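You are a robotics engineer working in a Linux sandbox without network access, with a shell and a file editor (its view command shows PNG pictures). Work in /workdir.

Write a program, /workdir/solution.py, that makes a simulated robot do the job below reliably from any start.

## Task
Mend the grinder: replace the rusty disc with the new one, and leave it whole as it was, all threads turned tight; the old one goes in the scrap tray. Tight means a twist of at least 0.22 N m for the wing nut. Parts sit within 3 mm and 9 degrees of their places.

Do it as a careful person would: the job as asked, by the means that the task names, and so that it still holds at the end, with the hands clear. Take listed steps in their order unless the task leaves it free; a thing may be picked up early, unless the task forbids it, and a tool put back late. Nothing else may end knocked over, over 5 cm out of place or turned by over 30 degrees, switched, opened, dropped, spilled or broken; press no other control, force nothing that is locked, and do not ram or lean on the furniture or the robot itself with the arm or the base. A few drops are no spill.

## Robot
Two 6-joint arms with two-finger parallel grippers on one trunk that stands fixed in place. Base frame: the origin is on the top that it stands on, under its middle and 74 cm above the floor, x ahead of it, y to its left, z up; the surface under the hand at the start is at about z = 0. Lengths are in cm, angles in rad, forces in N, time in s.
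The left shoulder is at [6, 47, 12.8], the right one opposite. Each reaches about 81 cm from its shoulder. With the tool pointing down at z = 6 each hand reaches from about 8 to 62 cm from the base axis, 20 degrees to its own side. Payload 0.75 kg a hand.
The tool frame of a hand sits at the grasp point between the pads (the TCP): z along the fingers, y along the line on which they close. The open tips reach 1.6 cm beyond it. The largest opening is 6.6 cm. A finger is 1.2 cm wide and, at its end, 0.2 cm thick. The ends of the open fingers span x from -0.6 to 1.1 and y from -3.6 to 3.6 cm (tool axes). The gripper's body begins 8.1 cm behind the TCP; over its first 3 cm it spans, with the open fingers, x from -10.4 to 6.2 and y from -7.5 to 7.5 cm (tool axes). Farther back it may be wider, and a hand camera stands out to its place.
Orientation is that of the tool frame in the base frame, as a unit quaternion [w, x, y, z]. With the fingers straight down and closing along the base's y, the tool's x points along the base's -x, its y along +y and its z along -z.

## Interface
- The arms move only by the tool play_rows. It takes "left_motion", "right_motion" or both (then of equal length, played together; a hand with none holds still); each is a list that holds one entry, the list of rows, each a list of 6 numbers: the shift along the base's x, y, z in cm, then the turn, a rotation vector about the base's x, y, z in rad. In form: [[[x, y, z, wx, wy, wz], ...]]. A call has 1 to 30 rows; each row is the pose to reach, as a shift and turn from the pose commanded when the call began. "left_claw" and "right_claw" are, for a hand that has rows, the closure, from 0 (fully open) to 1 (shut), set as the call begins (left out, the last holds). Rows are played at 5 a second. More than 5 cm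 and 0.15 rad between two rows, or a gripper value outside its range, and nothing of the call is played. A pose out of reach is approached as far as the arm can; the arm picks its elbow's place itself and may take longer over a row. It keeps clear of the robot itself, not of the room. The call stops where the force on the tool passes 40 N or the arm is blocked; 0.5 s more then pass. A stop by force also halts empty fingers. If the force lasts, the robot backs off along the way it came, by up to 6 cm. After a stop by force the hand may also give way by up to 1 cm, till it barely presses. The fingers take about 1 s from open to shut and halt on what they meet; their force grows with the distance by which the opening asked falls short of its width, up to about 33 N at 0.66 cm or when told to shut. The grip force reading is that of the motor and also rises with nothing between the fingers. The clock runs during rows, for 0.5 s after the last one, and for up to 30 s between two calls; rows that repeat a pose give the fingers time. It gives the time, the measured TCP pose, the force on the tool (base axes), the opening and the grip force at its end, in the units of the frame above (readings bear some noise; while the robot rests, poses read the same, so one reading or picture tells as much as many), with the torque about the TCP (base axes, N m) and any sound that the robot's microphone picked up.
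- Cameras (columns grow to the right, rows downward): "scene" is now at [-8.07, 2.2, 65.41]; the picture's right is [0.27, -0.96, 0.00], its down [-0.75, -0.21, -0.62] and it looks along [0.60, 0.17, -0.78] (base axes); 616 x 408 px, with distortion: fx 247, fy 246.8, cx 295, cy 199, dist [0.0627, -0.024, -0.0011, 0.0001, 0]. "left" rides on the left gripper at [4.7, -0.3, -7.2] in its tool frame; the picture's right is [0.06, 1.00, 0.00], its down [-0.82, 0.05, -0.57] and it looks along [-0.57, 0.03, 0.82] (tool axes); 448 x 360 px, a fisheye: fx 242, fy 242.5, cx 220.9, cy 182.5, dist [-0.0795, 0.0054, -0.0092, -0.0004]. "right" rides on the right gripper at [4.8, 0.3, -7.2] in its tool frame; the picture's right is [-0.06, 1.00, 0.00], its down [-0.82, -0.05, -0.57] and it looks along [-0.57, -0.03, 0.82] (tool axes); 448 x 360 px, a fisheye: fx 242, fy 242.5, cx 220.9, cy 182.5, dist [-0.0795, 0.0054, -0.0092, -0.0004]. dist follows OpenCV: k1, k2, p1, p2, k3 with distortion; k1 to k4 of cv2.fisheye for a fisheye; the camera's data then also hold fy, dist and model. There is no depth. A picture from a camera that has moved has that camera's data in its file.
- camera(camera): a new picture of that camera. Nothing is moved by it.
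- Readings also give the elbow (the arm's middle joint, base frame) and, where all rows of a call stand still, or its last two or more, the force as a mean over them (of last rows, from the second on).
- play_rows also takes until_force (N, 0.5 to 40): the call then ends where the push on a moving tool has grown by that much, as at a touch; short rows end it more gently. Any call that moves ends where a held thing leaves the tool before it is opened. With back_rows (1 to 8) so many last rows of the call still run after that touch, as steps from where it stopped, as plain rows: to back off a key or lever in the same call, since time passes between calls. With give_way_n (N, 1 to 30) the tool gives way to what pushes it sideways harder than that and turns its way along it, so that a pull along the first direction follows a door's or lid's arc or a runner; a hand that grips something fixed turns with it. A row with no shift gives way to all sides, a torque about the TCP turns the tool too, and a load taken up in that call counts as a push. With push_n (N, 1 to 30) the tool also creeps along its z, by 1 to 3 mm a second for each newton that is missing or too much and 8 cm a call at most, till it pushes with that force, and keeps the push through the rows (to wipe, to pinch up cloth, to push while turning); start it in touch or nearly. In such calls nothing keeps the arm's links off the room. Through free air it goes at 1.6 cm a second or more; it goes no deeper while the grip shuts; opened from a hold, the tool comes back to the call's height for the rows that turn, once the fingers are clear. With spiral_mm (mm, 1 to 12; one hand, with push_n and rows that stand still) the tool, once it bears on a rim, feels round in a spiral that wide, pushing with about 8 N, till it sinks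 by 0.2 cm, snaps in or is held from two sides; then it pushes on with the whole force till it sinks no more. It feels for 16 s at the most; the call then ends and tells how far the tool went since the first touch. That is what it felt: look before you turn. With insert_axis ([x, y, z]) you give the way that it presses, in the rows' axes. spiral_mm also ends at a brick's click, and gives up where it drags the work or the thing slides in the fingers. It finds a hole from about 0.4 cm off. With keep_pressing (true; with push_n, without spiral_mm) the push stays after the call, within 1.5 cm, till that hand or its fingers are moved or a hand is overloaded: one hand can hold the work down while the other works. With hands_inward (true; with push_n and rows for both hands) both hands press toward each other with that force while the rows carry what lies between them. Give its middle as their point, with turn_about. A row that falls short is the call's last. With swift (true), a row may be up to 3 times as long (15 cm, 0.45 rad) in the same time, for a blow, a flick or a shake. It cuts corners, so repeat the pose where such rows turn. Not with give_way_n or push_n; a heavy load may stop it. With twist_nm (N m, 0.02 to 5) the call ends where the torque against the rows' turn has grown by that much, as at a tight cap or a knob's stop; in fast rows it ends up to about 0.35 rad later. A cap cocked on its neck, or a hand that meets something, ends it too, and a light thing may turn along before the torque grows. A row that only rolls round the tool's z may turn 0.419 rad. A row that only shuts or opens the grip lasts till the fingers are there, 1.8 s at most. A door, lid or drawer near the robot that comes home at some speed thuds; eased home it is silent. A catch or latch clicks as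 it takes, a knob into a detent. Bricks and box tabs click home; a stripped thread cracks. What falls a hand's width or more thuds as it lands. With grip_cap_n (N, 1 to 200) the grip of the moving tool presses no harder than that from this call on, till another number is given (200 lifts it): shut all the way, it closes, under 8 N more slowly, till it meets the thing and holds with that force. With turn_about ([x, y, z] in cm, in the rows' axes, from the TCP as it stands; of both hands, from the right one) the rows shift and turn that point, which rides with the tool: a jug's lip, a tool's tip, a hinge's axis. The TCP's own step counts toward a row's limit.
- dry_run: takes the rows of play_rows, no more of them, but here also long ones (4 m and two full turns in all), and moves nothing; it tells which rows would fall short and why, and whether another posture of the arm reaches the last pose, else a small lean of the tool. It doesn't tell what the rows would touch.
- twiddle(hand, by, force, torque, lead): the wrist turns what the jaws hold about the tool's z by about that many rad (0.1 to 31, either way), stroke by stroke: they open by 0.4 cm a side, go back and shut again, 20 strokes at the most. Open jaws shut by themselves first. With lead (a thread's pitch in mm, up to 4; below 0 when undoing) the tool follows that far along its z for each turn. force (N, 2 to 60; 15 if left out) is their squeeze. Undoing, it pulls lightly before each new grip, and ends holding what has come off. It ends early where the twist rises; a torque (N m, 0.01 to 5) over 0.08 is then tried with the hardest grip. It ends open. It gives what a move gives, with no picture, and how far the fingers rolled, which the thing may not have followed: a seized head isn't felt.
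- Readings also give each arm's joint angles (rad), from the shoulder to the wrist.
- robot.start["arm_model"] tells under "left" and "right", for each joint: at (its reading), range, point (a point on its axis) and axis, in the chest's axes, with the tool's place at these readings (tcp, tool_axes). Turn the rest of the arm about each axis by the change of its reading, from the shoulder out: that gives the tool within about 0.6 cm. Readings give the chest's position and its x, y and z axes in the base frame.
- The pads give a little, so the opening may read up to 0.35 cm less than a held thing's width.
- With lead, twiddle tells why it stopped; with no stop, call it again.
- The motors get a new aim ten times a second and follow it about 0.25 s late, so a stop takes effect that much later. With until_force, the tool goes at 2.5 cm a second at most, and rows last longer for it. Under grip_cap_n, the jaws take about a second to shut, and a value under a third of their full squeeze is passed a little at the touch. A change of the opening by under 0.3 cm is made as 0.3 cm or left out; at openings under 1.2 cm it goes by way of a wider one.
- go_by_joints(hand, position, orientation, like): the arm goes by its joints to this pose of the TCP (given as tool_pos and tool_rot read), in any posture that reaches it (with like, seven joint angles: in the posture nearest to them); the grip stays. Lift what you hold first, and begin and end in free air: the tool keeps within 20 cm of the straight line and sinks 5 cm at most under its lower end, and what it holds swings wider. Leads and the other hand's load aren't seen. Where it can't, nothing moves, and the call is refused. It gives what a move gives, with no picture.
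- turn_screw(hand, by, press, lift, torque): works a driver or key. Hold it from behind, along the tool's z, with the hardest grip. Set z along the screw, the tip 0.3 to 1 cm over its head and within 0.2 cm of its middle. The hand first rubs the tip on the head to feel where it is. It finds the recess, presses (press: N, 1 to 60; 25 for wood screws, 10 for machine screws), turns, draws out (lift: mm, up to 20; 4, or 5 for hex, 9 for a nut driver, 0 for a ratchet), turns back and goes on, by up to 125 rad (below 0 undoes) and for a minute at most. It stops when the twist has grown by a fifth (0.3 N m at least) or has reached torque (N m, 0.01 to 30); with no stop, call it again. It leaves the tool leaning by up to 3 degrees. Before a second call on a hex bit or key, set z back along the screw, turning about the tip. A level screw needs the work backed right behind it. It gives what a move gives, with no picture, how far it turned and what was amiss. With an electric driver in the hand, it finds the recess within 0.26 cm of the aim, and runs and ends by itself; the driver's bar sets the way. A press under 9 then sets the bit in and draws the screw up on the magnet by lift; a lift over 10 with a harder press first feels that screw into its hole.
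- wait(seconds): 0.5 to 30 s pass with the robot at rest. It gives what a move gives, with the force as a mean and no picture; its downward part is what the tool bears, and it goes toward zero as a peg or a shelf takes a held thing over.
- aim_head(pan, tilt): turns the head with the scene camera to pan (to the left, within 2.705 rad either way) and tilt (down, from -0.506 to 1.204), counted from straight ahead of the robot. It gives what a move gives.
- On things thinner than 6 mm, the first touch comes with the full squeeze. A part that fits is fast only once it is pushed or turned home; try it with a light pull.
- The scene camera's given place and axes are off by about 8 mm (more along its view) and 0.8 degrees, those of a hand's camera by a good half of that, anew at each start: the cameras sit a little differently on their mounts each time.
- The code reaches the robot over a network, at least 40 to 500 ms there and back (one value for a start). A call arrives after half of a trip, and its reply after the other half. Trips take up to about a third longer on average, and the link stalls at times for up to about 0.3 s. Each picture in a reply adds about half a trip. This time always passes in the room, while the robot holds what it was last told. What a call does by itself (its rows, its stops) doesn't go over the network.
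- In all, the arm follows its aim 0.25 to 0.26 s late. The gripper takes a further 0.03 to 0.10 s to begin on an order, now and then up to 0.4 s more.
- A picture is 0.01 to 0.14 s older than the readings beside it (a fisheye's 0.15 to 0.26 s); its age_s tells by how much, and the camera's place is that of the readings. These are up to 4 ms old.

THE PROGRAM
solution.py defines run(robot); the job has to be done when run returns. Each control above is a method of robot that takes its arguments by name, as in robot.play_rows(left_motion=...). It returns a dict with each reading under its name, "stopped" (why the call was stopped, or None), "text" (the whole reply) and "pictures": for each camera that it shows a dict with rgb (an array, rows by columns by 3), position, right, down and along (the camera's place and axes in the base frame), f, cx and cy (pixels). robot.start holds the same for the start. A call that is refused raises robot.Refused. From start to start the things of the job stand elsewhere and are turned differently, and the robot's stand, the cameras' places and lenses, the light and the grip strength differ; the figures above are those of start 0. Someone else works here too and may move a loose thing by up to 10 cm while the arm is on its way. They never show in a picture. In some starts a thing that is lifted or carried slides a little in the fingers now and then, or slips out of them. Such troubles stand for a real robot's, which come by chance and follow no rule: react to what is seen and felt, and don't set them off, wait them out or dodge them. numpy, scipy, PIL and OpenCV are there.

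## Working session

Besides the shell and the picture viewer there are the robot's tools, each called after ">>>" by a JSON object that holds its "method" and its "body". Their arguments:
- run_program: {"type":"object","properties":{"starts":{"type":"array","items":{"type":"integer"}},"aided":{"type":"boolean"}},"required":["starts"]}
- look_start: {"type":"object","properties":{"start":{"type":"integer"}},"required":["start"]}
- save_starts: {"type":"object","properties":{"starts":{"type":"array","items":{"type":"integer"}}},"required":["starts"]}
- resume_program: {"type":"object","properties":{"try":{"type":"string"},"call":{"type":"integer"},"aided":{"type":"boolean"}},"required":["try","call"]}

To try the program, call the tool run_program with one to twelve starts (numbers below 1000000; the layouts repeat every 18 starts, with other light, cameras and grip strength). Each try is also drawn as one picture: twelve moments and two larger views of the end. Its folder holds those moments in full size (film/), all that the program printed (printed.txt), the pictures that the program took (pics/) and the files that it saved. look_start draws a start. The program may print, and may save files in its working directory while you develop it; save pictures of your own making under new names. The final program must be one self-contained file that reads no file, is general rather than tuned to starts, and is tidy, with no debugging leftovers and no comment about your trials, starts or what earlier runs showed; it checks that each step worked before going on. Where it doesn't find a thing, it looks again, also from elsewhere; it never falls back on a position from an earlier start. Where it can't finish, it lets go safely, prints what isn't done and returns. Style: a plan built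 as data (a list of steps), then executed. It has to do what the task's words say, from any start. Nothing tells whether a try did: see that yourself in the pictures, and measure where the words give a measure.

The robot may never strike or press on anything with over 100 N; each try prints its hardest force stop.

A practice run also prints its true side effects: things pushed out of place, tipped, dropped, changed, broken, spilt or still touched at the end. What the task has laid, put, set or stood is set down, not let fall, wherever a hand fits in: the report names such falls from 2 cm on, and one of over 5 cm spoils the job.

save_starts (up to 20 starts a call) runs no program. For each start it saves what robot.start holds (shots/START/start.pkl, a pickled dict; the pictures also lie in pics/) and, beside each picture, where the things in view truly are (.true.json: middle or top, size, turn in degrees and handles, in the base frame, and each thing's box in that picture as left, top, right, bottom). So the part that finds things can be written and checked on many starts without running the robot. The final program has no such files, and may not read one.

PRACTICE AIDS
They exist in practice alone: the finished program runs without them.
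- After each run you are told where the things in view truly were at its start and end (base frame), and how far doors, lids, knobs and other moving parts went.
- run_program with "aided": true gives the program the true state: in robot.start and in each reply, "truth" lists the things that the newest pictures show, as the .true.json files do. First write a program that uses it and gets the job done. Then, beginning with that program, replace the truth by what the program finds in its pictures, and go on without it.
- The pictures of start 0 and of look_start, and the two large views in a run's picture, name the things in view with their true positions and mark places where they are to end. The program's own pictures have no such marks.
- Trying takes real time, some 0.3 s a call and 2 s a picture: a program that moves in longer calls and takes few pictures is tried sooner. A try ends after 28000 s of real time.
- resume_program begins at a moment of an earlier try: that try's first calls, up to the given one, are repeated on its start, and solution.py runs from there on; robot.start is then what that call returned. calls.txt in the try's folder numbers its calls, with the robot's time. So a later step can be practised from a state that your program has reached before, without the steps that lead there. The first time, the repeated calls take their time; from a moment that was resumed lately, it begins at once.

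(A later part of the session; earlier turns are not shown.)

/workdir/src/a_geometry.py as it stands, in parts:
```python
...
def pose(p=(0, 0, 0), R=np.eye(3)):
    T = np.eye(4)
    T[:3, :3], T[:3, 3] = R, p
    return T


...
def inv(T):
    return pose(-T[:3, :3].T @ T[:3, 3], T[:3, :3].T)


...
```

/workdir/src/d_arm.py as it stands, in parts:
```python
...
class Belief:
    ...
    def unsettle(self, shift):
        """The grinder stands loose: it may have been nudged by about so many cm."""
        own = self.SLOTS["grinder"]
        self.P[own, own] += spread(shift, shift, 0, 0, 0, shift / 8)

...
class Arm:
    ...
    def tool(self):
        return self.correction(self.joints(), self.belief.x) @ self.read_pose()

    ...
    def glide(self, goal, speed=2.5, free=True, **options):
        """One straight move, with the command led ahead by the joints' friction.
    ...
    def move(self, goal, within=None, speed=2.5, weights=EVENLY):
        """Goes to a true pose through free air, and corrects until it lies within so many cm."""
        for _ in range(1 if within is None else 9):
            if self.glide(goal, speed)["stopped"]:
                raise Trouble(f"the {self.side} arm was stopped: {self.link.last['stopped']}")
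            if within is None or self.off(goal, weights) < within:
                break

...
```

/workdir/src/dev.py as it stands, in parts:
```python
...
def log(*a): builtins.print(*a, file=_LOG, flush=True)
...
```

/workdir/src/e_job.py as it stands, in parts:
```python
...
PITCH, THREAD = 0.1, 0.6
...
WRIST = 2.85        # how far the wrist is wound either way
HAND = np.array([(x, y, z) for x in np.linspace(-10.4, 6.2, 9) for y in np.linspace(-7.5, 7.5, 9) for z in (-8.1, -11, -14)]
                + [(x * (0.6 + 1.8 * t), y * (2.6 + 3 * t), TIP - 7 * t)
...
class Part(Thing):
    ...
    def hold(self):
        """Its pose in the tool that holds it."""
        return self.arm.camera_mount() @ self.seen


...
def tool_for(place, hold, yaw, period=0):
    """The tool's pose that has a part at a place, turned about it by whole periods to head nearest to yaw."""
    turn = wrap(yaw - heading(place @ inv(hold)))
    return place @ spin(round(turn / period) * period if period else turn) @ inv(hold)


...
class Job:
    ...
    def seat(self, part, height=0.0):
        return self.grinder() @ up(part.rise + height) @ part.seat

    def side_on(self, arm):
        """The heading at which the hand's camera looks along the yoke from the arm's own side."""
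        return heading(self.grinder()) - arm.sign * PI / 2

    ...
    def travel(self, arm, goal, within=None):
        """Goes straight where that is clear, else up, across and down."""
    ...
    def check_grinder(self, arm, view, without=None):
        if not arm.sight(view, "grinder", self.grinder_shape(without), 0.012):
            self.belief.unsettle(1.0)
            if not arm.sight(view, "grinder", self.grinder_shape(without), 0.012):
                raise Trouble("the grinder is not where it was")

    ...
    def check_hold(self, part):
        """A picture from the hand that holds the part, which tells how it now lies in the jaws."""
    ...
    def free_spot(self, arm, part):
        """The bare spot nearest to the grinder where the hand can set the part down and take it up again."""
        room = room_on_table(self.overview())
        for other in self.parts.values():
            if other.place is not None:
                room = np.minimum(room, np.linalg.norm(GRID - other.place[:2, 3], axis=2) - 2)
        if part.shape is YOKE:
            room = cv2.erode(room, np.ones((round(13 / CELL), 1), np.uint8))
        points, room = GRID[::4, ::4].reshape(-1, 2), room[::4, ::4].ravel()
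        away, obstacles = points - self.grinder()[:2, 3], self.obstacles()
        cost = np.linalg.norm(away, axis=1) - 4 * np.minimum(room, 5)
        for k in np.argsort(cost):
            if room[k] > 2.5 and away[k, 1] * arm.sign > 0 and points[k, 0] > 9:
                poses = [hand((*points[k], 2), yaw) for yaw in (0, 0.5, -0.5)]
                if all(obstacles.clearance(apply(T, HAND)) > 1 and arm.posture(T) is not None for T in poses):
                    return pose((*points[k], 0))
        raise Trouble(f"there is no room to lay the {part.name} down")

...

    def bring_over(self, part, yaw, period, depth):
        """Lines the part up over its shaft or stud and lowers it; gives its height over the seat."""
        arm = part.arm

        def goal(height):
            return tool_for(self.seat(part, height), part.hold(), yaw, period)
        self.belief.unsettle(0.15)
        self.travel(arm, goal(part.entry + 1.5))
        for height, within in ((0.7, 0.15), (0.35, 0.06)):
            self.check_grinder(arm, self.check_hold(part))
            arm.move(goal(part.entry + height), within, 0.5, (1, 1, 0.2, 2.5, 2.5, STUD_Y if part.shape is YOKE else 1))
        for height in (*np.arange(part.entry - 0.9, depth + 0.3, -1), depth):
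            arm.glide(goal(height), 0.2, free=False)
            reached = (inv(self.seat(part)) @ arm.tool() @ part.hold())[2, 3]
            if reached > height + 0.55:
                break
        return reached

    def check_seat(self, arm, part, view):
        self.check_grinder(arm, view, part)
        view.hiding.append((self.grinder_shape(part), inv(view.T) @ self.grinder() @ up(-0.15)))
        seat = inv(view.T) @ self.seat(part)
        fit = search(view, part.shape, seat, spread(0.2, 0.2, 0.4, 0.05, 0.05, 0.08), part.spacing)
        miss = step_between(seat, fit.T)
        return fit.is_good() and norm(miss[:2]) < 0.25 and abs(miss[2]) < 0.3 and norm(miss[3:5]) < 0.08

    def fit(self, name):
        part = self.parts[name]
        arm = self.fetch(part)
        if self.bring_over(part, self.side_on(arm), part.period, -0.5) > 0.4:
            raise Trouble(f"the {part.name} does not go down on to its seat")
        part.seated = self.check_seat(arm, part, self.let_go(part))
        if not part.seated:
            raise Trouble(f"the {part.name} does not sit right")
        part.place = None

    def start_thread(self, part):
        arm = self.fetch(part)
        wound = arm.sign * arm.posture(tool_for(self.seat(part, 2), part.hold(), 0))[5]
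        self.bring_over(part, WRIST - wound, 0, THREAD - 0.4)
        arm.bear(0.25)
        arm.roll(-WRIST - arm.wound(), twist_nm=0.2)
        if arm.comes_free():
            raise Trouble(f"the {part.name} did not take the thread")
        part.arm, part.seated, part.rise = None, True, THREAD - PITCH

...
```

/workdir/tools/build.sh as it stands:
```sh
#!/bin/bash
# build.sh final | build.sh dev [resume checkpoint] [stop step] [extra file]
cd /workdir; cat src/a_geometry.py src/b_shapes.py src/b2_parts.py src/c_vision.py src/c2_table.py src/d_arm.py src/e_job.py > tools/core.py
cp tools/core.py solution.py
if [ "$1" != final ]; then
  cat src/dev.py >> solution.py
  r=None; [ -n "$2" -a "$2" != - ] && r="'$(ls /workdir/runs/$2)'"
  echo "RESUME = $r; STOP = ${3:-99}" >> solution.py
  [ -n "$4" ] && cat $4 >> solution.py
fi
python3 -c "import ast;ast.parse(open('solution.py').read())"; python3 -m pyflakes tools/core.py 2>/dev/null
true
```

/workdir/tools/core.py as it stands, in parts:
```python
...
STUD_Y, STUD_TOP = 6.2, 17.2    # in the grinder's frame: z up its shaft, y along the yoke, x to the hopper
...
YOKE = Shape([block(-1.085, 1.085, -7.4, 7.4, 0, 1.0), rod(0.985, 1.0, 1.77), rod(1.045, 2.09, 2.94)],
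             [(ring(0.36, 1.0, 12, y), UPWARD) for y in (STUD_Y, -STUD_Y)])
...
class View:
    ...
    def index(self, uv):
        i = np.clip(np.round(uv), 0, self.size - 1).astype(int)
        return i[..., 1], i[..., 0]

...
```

```bash
cd /workdir && python3 - <<'EOF'
p='src/e_job.py'; s=open(p).read()
old=s[s.index("    def bring_over"):s.index("    def check_seat")]
new='''    def bring_over(self, part, yaw, period, rest):
        """Lines the part up over its shaft or stud and eases it on; tells whether it came down to the height rest."""
        arm = part.arm

        def goal(height):
            return tool_for(self.seat(part, height), part.hold(), yaw, period)

        def sinks_to(height, nudge):
            arm.glide(pose(nudge) @ goal(height), 0.2, free=False)
            return (inv(self.seat(part)) @ arm.tool() @ part.hold())[2, 3] < max(height + 0.5, rest + 0.25)
        self.belief.unsettle(0.15)
        self.travel(arm, goal(part.entry + 2.5))
        for height, within in ((1.0, 0.2), (0.4, 0.06)):
            self.check_grinder(arm, self.check_hold(part))
            arm.move(goal(part.entry + height), within, 0.5, (1, 1, 0.2, 2.5, 2.5, STUD_Y if part.shape is YOKE else 1))
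        return all(any(sinks_to(height, nudge) for nudge in NUDGES)
                   for height in (*np.arange(part.entry - 0.9, rest - 0.2, -1), rest - 0.5))

'''
s=s.replace(old,new)
s=s.replace("if self.bring_over(part, self.side_on(arm), part.period, -0.5) > 0.4:","if not self.bring_over(part, self.side_on(arm), part.period, 0):")
s=s.replace("self.bring_over(part, WRIST - wound, 0, THREAD - 0.4)","self.bring_over(part, WRIST - wound, 0, THREAD)")
s=s.replace("HAND = np.array(","NUDGES = (0, 0, 0), (0, 0, -0.2), (0.25, 0, 0), (-0.25, 0, 0), (0, 0.25, 0), (0, -0.25, 0)\nHAND = np.array(")
s=s.replace("if room[k] > 2.5 and away[k, 1] * arm.sign > 0 and points[k, 0] > 9:","if room[k] > 2.5 and away[k, 1] * arm.sign > 0 and points[k, 0] > 8 and away[k, 0] < 14:")
open(p,'w').write(s)
EOF
tools/build.sh dev; cat tools/m4.py
```

```text
from core import *
import pickle,time
class R:
    start=pickle.load(open('/workdir/shots/0/start.pkl','rb'))
j=Job(R); j.belief.expect('grinder',pose((22.8,1,0)),np.eye(6))
j.scene=lambda: View(R.start['pictures']['scene'])
for s in range(18):
    R.start=pickle.load(open(f'/workdir/shots/{s}/start.pkl','rb')); t=time.time(); out=[]
    for p in j.parts.values(): p.place=None
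    for n in ('right nut','left nut','red yoke','brass collar'):
        p=j.parts[n]; p.place=j.free_spot(j.arms[p.side],p); out.append(p.place[:2,3].astype(int).tolist())
    v=j.overview(); print(s,out,[T[:2,3].round(1).tolist() for T in patches(v,*j.parts['new disc'].patch)], round(time.time()-t,1))
```

>>> {"method": "run_program", "body": {"starts": [1,2,3,4], "aided": true}}

```text
start 1: the program ran to its end; ended at 1205 s after 564 calls; force stops 0; side effects: none; picture: runs/024_start1/film.png
truly, at the start (base frame, cm): new disc middle [21.1, -21.4, 1.7], turned -79.0 degrees; brass collar middle [22.8, 1.0, 14.7], turned -90.0 degrees; red yoke middle [22.8, 1.0, 16.8], turned -90.0 degrees; wing nut middle [22.8, 7.2, 17.3], turned -90.0 degrees; wing nut middle [22.8, -5.2, 17.3], turned -90.0 degrees; rusty disc middle [22.8, 1.0, 13.2], turned -90.0 degrees; mill scrap top [33.5, 27.0, 0.4], turned -77.0 degrees; masa grinder middle [20.0, 1.0, 8.6], turned -90.0 degrees; spares board middle [29.0, -27.9, 0.5], turned -83.0 degrees; scrap tray middle [33.5, 27.0, 1.1], turned -77.0 degrees
truly, at the end (base frame, cm): new disc middle [22.8, 1.0, 13.2], turned 0.0 degrees; brass collar middle [22.8, 0.9, 14.7], turned -90.0 degrees; red yoke middle [22.7, 1.1, 16.8], turned -90.0 degrees; wing nut middle [22.8, 7.2, 17.3], turned 81.0 degrees; wing nut middle [22.8, -5.2, 17.3], turned -156.0 degrees; rusty disc middle [33.2, 27.3, 1.4], turned 0.0 degrees; mill scrap top [33.5, 27.0, 0.4], turned -77.0 degrees; spares board middle [29.0, -27.9, 0.5], turned -83.0 degrees; scrap tray middle [33.5, 27.0, 1.1], turned -77.0 degrees; masa grinder middle [20.0, 1.0, 8.6], turned -90.0 degrees; masa grinder leaflet middle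 [56.9, 39.7, 13.3], turned -97.0 degrees; pink t-shirt middle [58.6, -37.6, 3.3], its own corners (two of the hem, then the upper outer ends) [[49.3, -39.8, 0.6], [57.9, -41.7, 0.2], [66.4, -44.7, 0.2], [54.7, -28.3, 0.1]], the middle of its top edge [67.5, -34.1, 1.5], 22% lying open
lay_aside left nut: the left arm was stopped: stopped in row 7 (left hand): the held thing left the tool; the commanded pose is now the measured one
fit red yoke: the red yoke does not go down on to its seat
done 1204.5

start 2: the program ran to its end; ended at 1149 s after 573 calls; force stops 0; side effects: none; picture: runs/024_start2/film.png
truly, at the start (base frame, cm): new disc middle [28.3, -20.7, 1.9], turned 169.0 degrees; brass collar middle [22.8, 1.0, 14.7], turned -90.0 degrees; red yoke middle [22.8, 1.0, 16.8], turned -90.0 degrees; wing nut middle [22.8, 7.2, 17.3], turned -90.0 degrees; wing nut middle [22.8, -5.2, 17.3], turned -90.0 degrees; rusty disc middle [22.8, 1.0, 13.2], turned -90.0 degrees; mill scrap top [36.0, 30.2, 0.4], turned -55.0 degrees; masa grinder middle [20.0, 1.0, 8.6], turned -90.0 degrees; spares board middle [34.8, -21.2, 0.5], turned -104.0 degrees; scrap tray middle [36.0, 30.2, 1.1], turned -55.0 degrees
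truly, at the end (base frame, cm): new disc middle [22.9, 1.0, 13.2], turned -89.0 degrees; brass collar middle [22.9, 1.0, 14.7], turned -90.0 degrees; red yoke middle [22.9, 1.1, 16.8], turned -90.0 degrees; wing nut middle [22.9, 7.2, 17.3], turned 70.0 degrees; wing nut middle [22.9, -5.2, 17.3], turned -159.0 degrees; rusty disc middle [35.7, 30.2, 1.4], turned 0.0 degrees; mill scrap top [36.0, 30.2, 0.4], turned -55.0 degrees; scrap tray middle [36.0, 30.2, 1.1], turned -55.0 degrees; spares board middle [34.8, -21.2, 0.5], turned -104.0 degrees; masa grinder middle [20.1, 1.0, 8.6], turned -90.0 degrees; masa grinder leaflet middle [59.6, 41.3, 13.3], turned -90.0 degrees; pink t-shirt middle [58.6, -37.6, 3.3], its own corners (two of the hem, then the upper outer ends) [[49.3, -39.8, 0.6], [57.9, -41.7, 0.2], [66.4, -44.7, 0.2], [54.7, -28.3, 0.1]], the middle of its top edge [67.5, -34.1, 1.5], 22% lying open
screw_on right nut: the right nut did not take the thread
screw_on right nut: the right nut did not take the thread
done 1148.7

start 3: the program ran to its end; ended at 1096 s after 543 calls; force stops 0; side effects: none; picture: runs/024_start3/film.png
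truly, at the start (base frame, cm): new disc middle [18.9, -29.7, 1.7], turned -59.0 degrees; brass collar middle [22.8, 1.0, 14.7], turned -90.0 degrees; red yoke middle [22.8, 1.0, 16.8], turned -90.0 degrees; wing nut middle [22.8, 7.2, 17.3], turned -90.0 degrees; wing nut middle [22.8, -5.2, 17.3], turned -90.0 degrees; rusty disc middle [22.8, 1.0, 13.2], turned -90.0 degrees; mill scrap top [26.4, 34.2, 0.4], turned -123.0 degrees; masa grinder middle [20.0, 1.0, 8.6], turned -90.0 degrees; spares board middle [27.0, -26.5, 0.5], turned -89.0 degrees; scrap tray middle [26.4, 34.2, 1.1], turned -123.0 degrees
truly, at the end (base frame, cm): new disc middle [22.8, 1.0, 13.2], turned 0.0 degrees; brass collar middle [22.8, 1.1, 14.7], turned -98.0 degrees; red yoke middle [22.8, 1.1, 16.8], turned -90.0 degrees; wing nut middle [22.8, 7.2, 17.3], turned 87.0 degrees; wing nut middle [22.9, -5.2, 17.3], turned -131.0 degrees; rusty disc middle [26.8, 34.1, 1.4], turned 1.0 degrees; mill scrap top [26.4, 34.2, 0.4], turned -123.0 degrees; spares board middle [27.0, -26.5, 0.5], turned -89.0 degrees; scrap tray middle [26.4, 34.2, 1.1], turned -123.0 degrees; masa grinder middle [20.0, 1.0, 8.6], turned -90.0 degrees; masa grinder leaflet middle [56.4, 38.5, 13.3], turned -93.0 degrees; pink t-shirt middle [58.6, -37.6, 3.3], its own corners (two of the hem, then the upper outer ends) [[49.3, -39.8, 0.6], [57.9, -41.7, 0.2], [66.4, -44.7, 0.2], [54.7, -28.3, 0.1]], the middle of its top edge [67.5, -34.1, 1.5], 22% lying open
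screw_on left nut: the left nut did not take the thread
screw_on left nut: the left nut did not take the thread
done 1095.5

start 4: the program ran to its end; ended at 1233 s after 573 calls; force stops 0; side effects: none; picture: runs/024_start4/film.png
truly, at the start (base frame, cm): new disc middle [35.2, -21.0, 1.7], turned 50.0 degrees; brass collar middle [22.8, 1.0, 14.7], turned -90.0 degrees; red yoke middle [22.8, 1.0, 16.8], turned -90.0 degrees; wing nut middle [22.8, 7.2, 17.3], turned -90.0 degrees; wing nut middle [22.8, -5.2, 17.3], turned -90.0 degrees; rusty disc middle [22.8, 1.0, 13.2], turned -90.0 degrees; mill scrap top [24.5, 24.3, 0.4], turned -104.0 degrees; masa grinder middle [20.0, 1.0, 8.6], turned -90.0 degrees; scrap tray middle [24.5, 24.3, 1.1], turned -104.0 degrees; spares board middle [31.5, -28.1, 0.5], turned -98.0 degrees; masa grinder leaflet middle [53.9, 37.3, 13.3], turned -102.0 degrees
truly, at the end (base frame, cm): new disc middle [22.9, 0.8, 13.2], turned 179.0 degrees; brass collar middle [22.9, 0.7, 14.7], turned -90.0 degrees; red yoke middle [22.9, 0.8, 16.8], turned -91.0 degrees; wing nut middle [23.0, 7.0, 17.3], turned 58.0 degrees; wing nut middle [22.8, -5.3, 17.3], turned -167.0 degrees; rusty disc middle [24.7, 24.4, 1.4], turned -1.0 degrees; mill scrap top [24.5, 24.3, 0.4], turned -104.0 degrees; scrap tray middle [24.5, 24.3, 1.1], turned -104.0 degrees; spares board middle [31.5, -28.1, 0.5], turned -98.0 degrees; masa grinder middle [20.1, 0.9, 8.6], turned -91.0 degrees; masa grinder leaflet middle [53.9, 37.3, 13.3], turned -102.0 degrees
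done 1232.8
```

```bash
cd /workdir && cat > tools/lg.sh <<'EOF'
#!/bin/bash
# lg.sh run [from] [to]
f=$(ls -d /workdir/runs/$1*/ | head -1)log.txt
sed -n "${2:-1},${3:-\$}p" $f | sed -E "s/'grip_cap_n': /cap/; s/'(right|left)_claw'/claw/; s/play ([lr]) n([0-9]+) \[[^]]*\]/\1 n\2/; s/ \{'stopped in row.*//; s/; the commanded pose.*//; s/ sd \[[^]]*\]//; s/ +/ /g" | cut -c1-${W:-220}
EOF
cat > tools/ar.sh <<'EOF'
#!/bin/bash
# ar.sh run pattern before after [nth]
f=$(ls -d /workdir/runs/$1*/ | head -1)log.txt
n=$(grep -n -- "$2" $f | sed -n "${5:-1}p" | cut -d: -f1); a=$((n-$3)); [ $a -lt 1 ] && a=1
/workdir/tools/lg.sh $1 $a $((n+$4))
EOF
chmod +x tools/ar.sh; tools/ar.sh 024_start1 '!!! lay_aside' 22 50
```

```text
#154 t336 l n1 {cap200, claw: 0.24} -> [22.56 7.05 18.64] lean 1.7 hd 89 F [0.88 -1.95 0.23] Tz 0.02 op 5.01 gf 0.1 
#155 t339 l n8 -> [22.47 7.02 18.61] lean 1.1 hd -91 F [-0.90 2.50 -2.30] Tz -0.04 op 5.01 gf 0.1 
#156 t341 l n5 -> [22.70 6.76 19.02] lean 0.6 hd -91 F [-0.20 -3.60 1.60] Tz 0.02 op 5.01 gf 0.0 
#157 t342 l n5 -> [22.67 7.08 18.61] lean 0.3 hd -91 F [0.40 -0.30 -0.80] Tz -0.02 op 5.01 gf 0.0 
#158 t344 l n5 -> [22.66 6.89 18.88] lean 0.2 hd -91 F [0.40 1.30 -1.50] Tz 0.01 op 5.01 gf 0.0 
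< regrip None [([22.8, 7.2, 17.9], -114.0, 0), ([31.3, -16.0, 1.0], -23.0, 0)] [([20.0, 1.0, 8.6], -90.0, 0)]
#159 t346 l n1 {cap30, claw: 1.0} -> [22.54 6.87 18.89] lean 0.2 hd -91 F [0.16 -0.45 -0.28] Tz 0.04 op 1.2 gf 32.8 
#160 t349 l n11 {'twist_nm': 0.45} -> [22.54 6.98 18.92] lean 0.5 hd 89 F [-0.40 0.60 1.70] Tz -0.01 op 1.2 gf 32.5 
#161 t351 l n5 -> [22.58 7.01 19.09] lean 0.9 hd 89 F [-0.41 0.90 -1.82] Tz -0.02 op 1.2 gf 32.8 
> take left nut 
#162 t352 l n1 {cap30, claw: 1.0} -> [22.59 7.01 19.12] lean 0.9 hd 89 F [0.00 0.51 -2.00] Tz 0.0 op 1.2 gf 33.1 
#163 t355 l n9 {'until_force': 18} -> [22.70 7.06 21.20] lean 1.4 hd 89 F [-1.30 3.50 -1.80] Tz -0.04 op 1.2 gf 32.6 
< take None [([23.0, 7.3, 20.2], 67.0, 1), ([31.3, -16.0, 1.0], -23.0, 0)] [([20.0, 1.0, 8.6], -90.0, 0)]
> free_spot left nut
#164 camera scene
 fit joined score 0.64 n 614 strain 1.4 step [0.08 0.77 -0.76 0.18 -0.18 0.41] [22.71 1.55 -0.80] lean 0.3 hd -0
< free_spot [13.00 17.00 0.00] lean 0.0 hd -0 [([23.0, 7.3, 20.2], 67.0, 1), ([31.3, -16.0, 1.0], -23.0, 0)] [([20.0, 1.0, 8.6], -90.0, 0)]
> set_down left nut 
> travel 
#165 t358 l n6 -> [22.72 7.02 23.28] lean 2.0 hd 89 F [0.30 0.10 -0.10] Tz -0.02 op 1.2 gf 32.9 
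#166 t362 l n20 -> [12.99 17.12 23.08] lean 0.8 hd 0 F [0.90 1.30 -0.10] Tz -0.02 op 1.2 gf 32.9 
#167 t365 l n13 -> [13.17 17.36 9.21] lean 0.3 hd -0 F [-0.20 -0.20 0.60] Tz 0.01 op 0.0 gf 25.5 stopped in row 7 (left hand): the held thing left the tool
!!! lay_aside left nut: the left arm was stopped: stopped in row 7 (left hand): the held thing left the tool
> recover 
#168 t366 l n1 {cap30, claw: 1.0} -> [13.14 17.36 9.19] lean 0.1 hd -0 F [-0.12 -0.13 0.33] Tz -0.04 op 0.0 gf 25.8 
#169 t367 l n5 -> [13.22 17.10 9.15] lean 0.8 hd 0 F [0.40 -1.97 1.10] Tz 0.02 op 0.0 gf 25.7 
#170 t369 l n1 {cap200, claw: 0.24} -> [13.21 17.11 9.13] lean 0.8 hd 0 F [0.26 -0.15 0.59] Tz 0.02 op 4.93 gf 0.0 
#171 t372 l n11 -> [13.19 16.92 12.84] lean 1.2 hd 1 F [-0.10 0.30 -0.20] Tz -0.04 op 4.93 gf 0.2 
> pick_up left nut
> find left nut
> travel 
#172 t374 l n7 -> [13.14 17.49 7.87] lean 0.2 hd -0 F [-0.30 -1.20 -0.40] Tz -0.03 op 4.93 gf 0.2 
#173 camera left
 best NUT score 0.74 n 256 strain 0.5 step [-0.23 -0.26 0.00 -0.47 -0.10 67.48] [12.91 17.11 0.00] lean 0.5 hd 67
 fit NUT score 0.74 n 262 strain 0.1 step [0.00 0.02 0.01 0.60 0.06 0.17] [12.89 17.11 0.01] lean 0.6 hd 68
#174 t377 l n1 {cap200, claw: 0.24} -> [13.15 17.47 7.90] lean 0.2 hd -0 F [-0.17 -0.75 -0.75] Tz -0.03 op 4.93 gf 0.1 
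> travel 
#175 t379 l n9 -> [12.96 17.19 5.02] lean 0.9 hd -22 F [-0.20 1.10 -1.50] Tz -0.04 op 4.93 gf 0.0 
#176 camera left
 fit NUT score 0.77 n 322 strain 0.6 step [0.01 0.04 0.00 0.71 -0.50 0.25] [12.87 17.13 0.01] lean 1.1 hd 68
#177 t382 l n8 -> [13.01 16.92 3.16] lean 0.5 hd -22 F [0.80 -1.90 -0.40] Tz -0.01 op 4.93 gf 0.1 
#178 t384 l n5 -> [12.95 17.01 3.17] lean 0.8 hd -23 F [1.70 -1.20 -0.60] Tz -0.03 op 4.93 gf 0.1 
#179 camera left
 fit NUT score 0.70 n 385 strain 0.2 step [-0.01 0.02 0.03 0.14 0.19 0.11] [12.87 17.12 0.03] lean 0.9 hd 68
#180 t387 l n7 -> [12.86 17.25 1.93] lean 0.7 hd -22 F [0.10 -0.20 0.00] Tz -0.01 op 4.93 gf 0.1 
#181 t389 l n5 -> [12.92 17.20 1.95] lean 1.1 hd -22 F [-0.60 1.00 -0.50] Tz -0.05 op 4.93 gf 0.1 
#182 t391 l n5 -> [12.93 17.12 1.95] lean 0.9 hd -22 F [0.70 0.40 0.10] Tz -0.01 op 4.93 gf 0.0 
> take left nut 
#183 t392 l n1 {cap30, claw: 1.0} -> [12.92 17.05 1.97] lean 0.8 hd -22 F [-0.43 0.88 -0.11] Tz -0.01 op 1.29 gf 33.0 
#184 t396 l n12 {'until_force': 18} -> [12.95 16.86 5.13] lean 0.6 hd -22 F [0.20 -1.50 -0.10] Tz 0.01 op 1.29 gf 33.3 
< take None [([13.1, 17.2, 4.2], -21.0, 0), ([31.3, -16.0, 1.0], -23.0, 0)] [([20.0, 1.0, 8.6], -90.0, 0)]
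> free_spot left nut
#185 camera scene
 fit joined score 0.66 n 625 strain 1.6 step [0.12 0.77 -0.86 0.26 -0.16 0.45] [22.76 1.55 -0.90] lean 0.3 hd -0
< free_spot [9.00 16.00 0.00] lean 0.0 hd -0 [([13.1, 17.2, 4.2], -21.0, 0), ([31.3, -16.0, 1.0], -23.0, 0)] [([20.0, 1.0, 8.6], -90.0, 0)]
> set_down left nut 
> travel 
#186 t400 l n13 -> [13.10 16.88 23.23] lean 0.6 hd -21 F [0.10 2.00 -2.40] Tz -0.01 op 1.29 gf 32.6 
#187 t403 l n11 -> [9.03 15.73 22.61] lean 0.8 hd 0 F [1.00 -0.90 -1.00] Tz 0.0 op 1.29 gf 32.7 
#188 t407 l n13 -> [9.16 15.99 3.87] lean 0.5 hd -0 F [-0.30 -1.60 0.10] Tz 0.0 op 1.29 gf 33.2 
#189 camera left
 fit NUT score 0.71 n 385 strain 0.4 step [0.01 0.03 0.01 0.31 -0.82 0.03] [9.07 15.96 1.98] lean 0.5 hd 90
#190 t410 l n16 {'until_force': 5} -> [9.00 16.28 1.98] lean 0.6 hd 0 F [0.40 -0.30 -1.00] Tz 0.0 op 1.29 gf 32.9 stopped in row 10 (left hand): the force on the tool changed by as much as was asked
> let_go left nut
#191 t412 l n5 -> [9.01 16.23 1.98] lean 0.7 hd 0 F [-0.18 -0.30 4.71] Tz -0.02 op 1.29 gf 33.3 
#192 t414 l n1 {cap200, claw: 0.24} -> [9.02 16.19 1.96] lean 0.8 hd 0 F [0.06 -1.21 0.32] Tz -0.04 op 4.98 gf 0.1 
#193 t417 l n8 -> [8.94 16.29 5.42] lean 1.1 hd 0 F [0.70 -0.50 0.20] Tz 0.02 op 4.98 gf 0.1 
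#194 camera left
< let_go [([9.2, 16.4, 1.0], 1.0, 0), ([31.3, -16.0, 1.0], -23.0, 0)] [([20.0, 1.0, 8.6], -90.0, 0)]
 fit NUT score 0.78 n 274 strain 1.4 step [-0.10 0.00 0.05 1.30 0.23 -0.28] [8.93 16.17 0.09] lean 1.4 hd 90
=== checkpoint after step 5 call 194
>>> lay_aside red yoke
> reach_for red yoke 
```

```bash
cd /workdir && tools/ar.sh 024_start1 '!!! fit red' 36 26; echo ======; tools/ar.sh 024_start2 '!!! screw' 24 46
```

```text
 fit YOKE score 0.63 n 391 strain 0.2 step [0.00 -0.01 -0.22 -0.70 -0.22 0.00] [13.81 23.77 -0.17] lean 0.7 hd 90
#337 t722 l n1 {cap200, claw: 0.4} -> [13.79 23.97 8.33] lean 0.3 hd -0 F [0.07 0.26 -2.09] Tz 0.0 op 3.92 gf 0.1 
> travel 
#338 t725 l n7 -> [14.12 23.81 4.71] lean 0.7 hd 0 F [0.00 -0.20 -1.80] Tz 0.0 op 3.92 gf 0.0 
#339 camera left
 fit YOKE score 0.58 n 484 strain 2.3 step [-0.02 0.03 0.14 0.32 0.96 -0.09] [13.77 23.74 -0.01] lean 0.8 hd 90
#340 t728 l n7 -> [14.02 23.84 2.99] lean 0.2 hd -0 F [0.70 -0.40 -3.30] Tz 0.01 op 3.92 gf 0.0 
#341 camera left
 fit YOKE score 0.59 n 554 strain 4.2 step [-0.02 0.07 0.09 0.45 0.67 0.01] [13.73 23.70 0.05] lean 1.1 hd 90
#342 t730 l n6 -> [14.10 23.63 1.97] lean 1.0 hd -0 F [-0.40 -0.80 -2.00] Tz -0.04 op 3.92 gf 0.2 
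> take red yoke 
#343 t732 l n1 {cap30, claw: 1.0} -> [14.11 23.61 1.99] lean 1.1 hd -0 F [0.04 -0.75 -0.50] Tz -0.01 op 2.16 gf 32.5 
#344 t735 l n12 {'until_force': 18} -> [14.24 23.24 5.47] lean 2.2 hd -0 F [0.50 -1.20 -0.40] Tz 0.02 op 2.16 gf 33.3 
< take None [([14.1, 23.5, 5.0], 0.0, 1)] [([20.0, 1.0, 8.6], -90.0, 0)]
> bring_over red yoke 
> travel 
#345 t738 l n12 -> [14.37 22.84 23.36] lean 3.4 hd 0 F [0.30 -0.10 -1.40] Tz 0.01 op 2.16 gf 33.2 
#346 t744 l n22 -> [22.71 0.04 21.87] lean 3.0 hd -90 F [-0.80 3.70 -4.90] Tz 0.0 op 2.16 gf 32.4 
#347 t746 l n6 -> [22.66 0.28 20.72] lean 2.0 hd -91 F [-1.30 4.30 -5.60] Tz 0.01 op 2.16 gf 32.7 
#348 camera left
 fit YOKE score 0.66 n 591 strain 0.6 step [0.00 0.03 0.04 0.43 -1.06 -0.29] [22.76 0.72 18.87] lean 2.4 hd -1
 fit joined score 0.63 n 473 strain 0.3 step [0.03 0.10 -0.05 -0.05 0.00 -0.04] [22.60 0.81 -0.08] lean 0.1 hd -0
#349 t749 l n7 -> [22.47 0.44 19.96] lean 1.5 hd -90 F [-1.10 4.30 -5.10] Tz 0.0 op 2.16 gf 32.9 
#350 camera left
 fit YOKE score 0.67 n 597 strain 0.0 step [0.00 0.00 -0.00 0.08 -0.22 0.00] [22.57 0.84 18.00] lean 0.4 hd -0
 fit joined score 0.63 n 490 strain 0.9 step [0.00 -0.02 -0.02 -0.01 0.15 0.00] [22.56 0.79 -0.06] lean 0.2 hd -0
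#351 t752 l n6 -> [22.70 0.53 19.32] lean 1.7 hd -90 F [-1.30 3.00 -4.90] Tz -0.02 op 2.16 gf 33.1 
#352 t754 l n5 -> [22.73 0.44 19.69] lean 1.6 hd -90 F [-1.70 3.10 -3.50] Tz -0.04 op 2.16 gf 32.7 
#353 t755 l n5 -> [22.68 0.47 19.41] lean 1.7 hd -90 F [-1.40 3.10 -4.20] Tz -0.02 op 2.16 gf 32.5 
#354 t758 l n11 -> [22.69 0.45 19.19] lean 1.9 hd -90 F [-1.40 4.90 -0.50] Tz -0.03 op 2.16 gf 32.9 
#355 t761 l n10 -> [22.71 0.44 19.16] lean 2.3 hd -90 F [0.00 0.80 5.80] Tz 0.01 op 2.16 gf 33.4 
#356 t764 l n9 -> [22.78 0.35 19.16] lean 2.1 hd -90 F [-2.30 5.80 0.80] Tz 0.0 op 2.16 gf 32.7 
#357 t767 l n10 -> [22.76 0.36 19.16] lean 2.3 hd -90 F [1.60 -2.80 6.20] Tz -0.01 op 2.16 gf 32.8 
#358 t770 l n10 -> [22.68 0.53 19.16] lean 2.2 hd -90 F [-0.50 3.30 0.50] Tz -0.01 op 2.16 gf 33.1 
#359 t772 l n10 -> [22.78 0.29 19.16] lean 2.0 hd -90 F [1.60 -2.70 9.90] Tz -0.01 op 2.16 gf 32.7 
< bring_over False [([23.1, 0.8, 18.7], -90.0, 2)] [([20.0, 1.0, 8.6], -90.0, 0)]
!!! fit red yoke: the red yoke does not go down on to its seat
> recover 
#360 t774 l n1 {cap30, claw: 1.0} -> [22.78 0.29 19.16] lean 2.0 hd -90 F [1.28 -2.32 9.43] Tz -0.03 op 2.16 gf 33.2 
#361 t776 l n11 -> [22.81 0.25 23.09] lean 2.1 hd -90 F [-1.80 6.00 -5.70] Tz 0.01 op 2.16 gf 33.3 
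> bring_over red yoke 
> travel 
#362 t778 l n6 -> [22.72 0.46 21.75] lean 1.7 hd -90 F [-1.50 4.90 -4.60] Tz 0.03 op 2.16 gf 33.4 
#363 camera left
 fit YOKE score 0.65 n 583 strain 1.9 step [-0.02 0.02 0.05 1.56 1.54 -0.13] [22.79 0.85 19.87] lean 2.5 hd -0
 fit joined score 0.62 n 448 strain 0.1 step [-0.02 0.00 -0.02 0.01 0.03 -0.02] [22.56 0.81 -0.06] lean 0.1 hd -0
#364 t782 l n9 -> [22.71 0.41 19.63] lean 1.8 hd -90 F [0.10 0.20 -3.30] Tz -0.04 op 2.16 gf 32.3 
#365 camera left
 fit YOKE score 0.65 n 586 strain 0.1 step [-0.01 -0.00 0.01 -0.21 0.38 0.00] [22.83 0.77 17.72] lean 0.4 hd -0
 fit joined score 0.63 n 496 strain 0.4 step [0.01 -0.00 -0.01 0.03 0.10 0.01] [22.57 0.80 -0.05] lean 0.2 hd -0
#366 t785 l n5 -> [22.57 0.50 19.45] lean 1.4 hd -90 F [1.60 -6.30 0.00] Tz -0.04 op 2.16 gf 32.9 
#367 t788 l n11 -> [22.50 0.52 19.01] lean 2.9 hd -90 F [0.70 -1.10 -0.40] Tz 0.0 op 2.16 gf 32.6 
#368 t790 l n10 -> [22.37 0.52 18.05] lean 2.1 hd -90 F [-0.80 -0.40 -7.00] Tz 0.09 op 2.16 gf 33.1 
#369 t793 l n9 -> [22.36 0.52 17.46] lean 2.0 hd -90 F [-1.30 1.70 -5.60] Tz 0.04 op 2.16 gf 33.5 
#370 t796 l n9 -> [22.35 0.54 17.24] lean 2.4 hd -90 F [1.30 -5.10 7.20] Tz 0.04 op 2.16 gf 32.7 
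< bring_over True [([22.7, 1.1, 16.8], -90.0, 0)] [([20.0, 1.0, 8.6], -90.0, 0)]
> let_go red yoke
#371 t798 l n5 -> [22.35 0.54 17.24] lean 2.6 hd -90 F [2.66 -6.85 0.55] Tz 0.0 op 2.16 gf 32.7 
#372 t799 l n1 {cap200, claw: 0.4} -> [22.35 0.56 17.24] lean 2.6 hd -90 F [2.37 -6.87 1.13] Tz -0.01 op 3.95 gf 0.1 
#373 t802 l n8 -> [22.33 0.67 21.17] lean 2.9 hd -90 F [1.00 -1.70 -0.90] Tz 0.01 op 3.95 gf 0.0 
#374 camera left
< let_go [([22.7, 1.1, 16.8], -90.0, 0)] [([20.0, 1.0, 8.6], -90.0, 0)]
> check_seat red yoke 
======
> bring_over right nut 
> travel 
#459 t901 r n12 -> [14.48 -16.19 21.65] lean 0.3 hd -24 F [0.60 0.20 -0.40] Tz 0.04 op 1.27 gf 30.8 
#460 t906 r n21 -> [18.03 -11.43 21.34] lean 1.0 hd 86 F [-0.90 -5.70 -1.90] Tz 0.0 op 1.27 gf 30.7 
#461 t912 r n30 -> [22.88 -5.24 21.23] lean 1.0 hd -131 F [-0.70 -1.40 -0.80] Tz 0.0 op 1.27 gf 31.2 
#462 camera right
 fit NUT score 0.63 n 297 strain 1.1 step [0.01 -0.08 0.07 -0.72 -0.53 0.32] [22.94 -5.11 19.37] lean 0.3 hd 140
 fit joined score 0.72 n 794 strain 4.1 step [0.11 0.05 -0.10 -0.31 -0.35 0.77] [23.20 1.04 -0.07] lean 0.5 hd 1
#463 t915 r n7 -> [23.06 -5.12 20.34] lean 0.5 hd -130 F [0.10 1.20 0.30] Tz -0.04 op 1.27 gf 31.4 
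#464 camera right
 fit NUT score 0.66 n 300 strain 0.5 step [-0.00 -0.05 0.06 -0.50 0.11 0.06] [23.17 -4.97 18.53] lean 1.0 hd 140
 fit joined score 0.71 n 804 strain 1.3 step [0.04 -0.04 0.01 -0.14 -0.11 0.01] [23.16 1.08 0.04] lean 0.2 hd 1
#465 t917 r n6 -> [22.99 -5.33 19.21] lean 1.6 hd -131 F [-0.20 -1.00 -1.00] Tz -0.05 op 1.27 gf 31.1 
#466 t919 r n5 -> [23.02 -5.24 19.26] lean 1.5 hd -131 F [-1.80 -2.30 -1.50] Tz -0.01 op 1.27 gf 31.3 
#467 t922 r n10 -> [23.09 -5.16 19.15] lean 0.3 hd -131 F [-0.70 0.20 9.40] Tz -0.01 op 1.27 gf 30.9 
#468 t924 r n10 -> [23.10 -5.10 19.15] lean 0.1 hd -130 F [-0.10 -0.40 7.90] Tz -0.03 op 1.29 gf 30.5 
#469 t927 r n9 -> [23.11 -5.10 19.15] lean 0.4 hd -130 F [0.50 2.70 9.80] Tz -0.01 op 1.29 gf 31.0 
#470 t929 r n10 -> [23.10 -5.07 19.15] lean 0.2 hd -130 F [1.80 3.50 8.60] Tz 0.03 op 1.29 gf 31.1 
#471 t932 r n9 -> [23.15 -5.02 19.16] lean 0.4 hd -131 F [-1.30 -3.30 5.70] Tz 0.0 op 1.29 gf 31.0 
#472 t934 r n10 -> [23.09 -5.14 19.15] lean 0.3 hd -130 F [1.40 3.50 6.20] Tz 0.01 op 1.29 gf 30.5 
< bring_over False [([22.8, 7.3, 17.3], 71.0, 0), ([22.8, -5.0, 18.2], -131.0, 1)] [([20.1, 1.1, 8.6], -89.0, 0)]
#473 t936 r n5 -> [23.10 -5.06 19.15] lean 0.4 hd -130 F [1.22 2.83 4.83] Tz 0.0 op 1.29 gf 30.4 
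#474 t941 r n20 {'twist_nm': 0.2} -> [23.32 -4.98 19.16] lean 1.2 hd -96 F [1.10 3.00 1.10] Tz 0.02 op 1.29 gf 31.0 
#475 t942 r n5 -> [23.27 -5.00 19.38] lean 1.1 hd -96 F [-1.11 -2.64 -2.68] Tz -0.07 op 1.29 gf 31.4 
!!! screw_on right nut: the right nut did not take the thread
> recover 
#476 t943 r n1 {cap30, claw: 1.0} -> [23.27 -5.00 19.41] lean 1.1 hd -96 F [-0.89 -1.92 -2.40] Tz 0.0 op 1.29 gf 30.4 
#477 t946 r n10 -> [23.30 -4.97 23.08] lean 1.6 hd -96 F [0.00 0.50 0.90] Tz 0.03 op 1.29 gf 31.4 
> screw_on right nut
> start_thread right nut
> bring_over right nut 
> travel 
#478 t947 r n2 -> [23.28 -4.93 22.91] lean 1.2 hd -91 F [-0.80 -1.70 -1.20] Tz 0.01 op 1.29 gf 30.9 
#479 t954 r n30 -> [23.13 -5.12 21.82] lean 1.3 hd 81 F [-0.10 0.40 -0.30] Tz -0.02 op 1.29 gf 30.4 
#480 t961 r n30 -> [23.05 -5.16 21.12] lean 2.2 hd -130 F [2.50 3.90 1.10] Tz 0.01 op 1.29 gf 31.2 
#481 camera right
 fit NUT score 0.64 n 352 strain 1.3 step [-0.01 0.03 0.01 1.63 0.86 -0.43] [23.11 -5.09 19.33] lean 2.5 hd 140
 fit joined score 0.73 n 761 strain 0.5 step [0.01 -0.03 -0.02 -0.10 -0.05 0.00] [23.13 1.09 0.01] lean 0.2 hd 1
#482 t963 r n8 -> [23.04 -5.30 20.38] lean 0.8 hd -130 F [1.20 2.10 -0.80] Tz 0.04 op 1.29 gf 31.0 
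#483 camera right
 fit NUT score 0.63 n 350 strain 0.4 step [0.01 0.01 -0.04 -0.88 -0.36 0.27] [23.11 -5.14 18.57] lean 1.4 hd 140
 fit joined score 0.72 n 811 strain 1.0 step [0.03 -0.04 -0.01 -0.14 -0.11 0.03] [23.15 1.08 0.02] lean 0.2 hd 1
#484 t966 r n6 -> [23.11 -5.42 19.45] lean 0.7 hd -130 F [-0.40 -0.20 -0.40] Tz 0.05 op 1.29 gf 31.0 
#485 t967 r n5 -> [22.96 -5.26 19.28] lean 0.9 hd -130 F [-0.30 -2.80 -2.50] Tz 0.0 op 1.29 gf 30.9 
#486 t969 r n5 -> [23.13 -5.21 19.53] lean 0.7 hd -130 F [0.10 -1.60 -0.60] Tz 0.01 op 1.29 gf 31.3 
#487 t971 r n5 -> [23.14 -5.24 19.44] lean 0.7 hd -130 F [-0.60 -3.00 -2.20] Tz 0.03 op 1.29 gf 30.8 
#488 t972 r n5 -> [23.12 -5.07 19.44] lean 0.2 hd -130 F [1.80 3.40 0.60] Tz 0.03 op 1.29 gf 31.0 
#489 t974 r n5 -> [23.01 -5.16 19.43] lean 0.5 hd -130 F [0.70 1.20 -0.60] Tz 0.02 op 1.29 gf 31.1 
#490 t976 r n5 -> [23.04 -5.19 19.43] lean 0.5 hd -130 F [0.60 -0.20 -1.00] Tz 0.01 op 1.29 gf 30.6 
#491 t978 r n11 -> [23.04 -5.16 19.12] lean 0.9 hd -130 F [-1.00 -0.80 5.70] Tz -0.02 op 1.29 gf 30.8 
#492 t981 r n10 -> [23.04 -5.16 19.11] lean 0.9 hd -130 F [-0.40 0.00 9.80] Tz 0.0 op 1.29 gf 30.9 
#493 t984 r n9 -> [23.06 -5.14 19.13] lean 0.6 hd -130 F [-1.20 -3.10 4.10] Tz 0.01 op 1.29 gf 30.8 
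#494 t986 r n9 -> [23.05 -5.13 19.11] lean 0.7 hd -130 F [2.20 4.10 10.00] Tz 0.02 op 1.29 gf 31.4 
#495 t988 r n9 -> [23.05 -5.11 19.12] lean 0.5 hd -130 F [-0.80 -1.70 7.10] Tz 0.02 op 1.29 gf 30.8 
#496 t991 r n9 -> [23.03 -5.16 19.11] lean 1.2 hd -130 F [1.50 3.30 6.80] Tz -0.01 op 1.29 gf 31.1 
< bring_over False [([22.8, 7.3, 17.3], 71.0, 0), ([22.8, -5.0, 18.2], -131.0, 1)] [([20.1, 1.1, 8.6], -89.0, 0)]
#497 t993 r n5 -> [23.03 -5.17 19.12] lean 1.2 hd -130 F [0.33 1.59 3.85] Tz 0.0 op 1.29 gf 30.9 
#498 t997 r n19 {'twist_nm': 0.2} -> [23.18 -5.07 19.13] lean 2.0 hd -97 F [1.30 3.30 2.50] Tz 0.0 op 1.29 gf 30.6 
#499 t999 r n5 -> [23.11 -5.20 19.28] lean 1.6 hd -97 F [-0.72 -2.51 -2.96] Tz 0.01 op 1.29 gf 30.5 
!!! screw_on right nut: the right nut did not take the thread
> recover 
#500 t1000 r n1 {cap30, claw: 1.0} -> [23.12 -5.20 19.30] lean 1.6 hd -97 F [-0.98 -2.12 -2.20] Tz 0.01 op 1.29 gf 30.5 
#501 t1002 r n11 -> [23.01 -5.28 22.84] lean 1.6 hd -96 F [-0.50 -0.70 -1.00] Tz 0.0 op 1.29 gf 30.9 
> screw_on right nut
> start_thread right nut
> bring_over right nut 
> travel 
#502 t1004 r n2 -> [23.06 -5.35 22.68] lean 1.2 hd -91 F [-0.70 -3.20 -2.00] Tz 0.02 op 1.29 gf 31.0 
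#503 t1010 r n30 -> [22.96 -5.31 21.80] lean 1.4 hd 81 F [-0.40 -0.80 0.30] Tz -0.03 op 1.29 gf 31.1 
#504 t1017 r n30 -> [23.13 -5.15 21.30] lean 1.3 hd -130 F [-0.10 0.70 -0.30] Tz -0.04 op 1.29 gf 31.2 
#505 camera right
```

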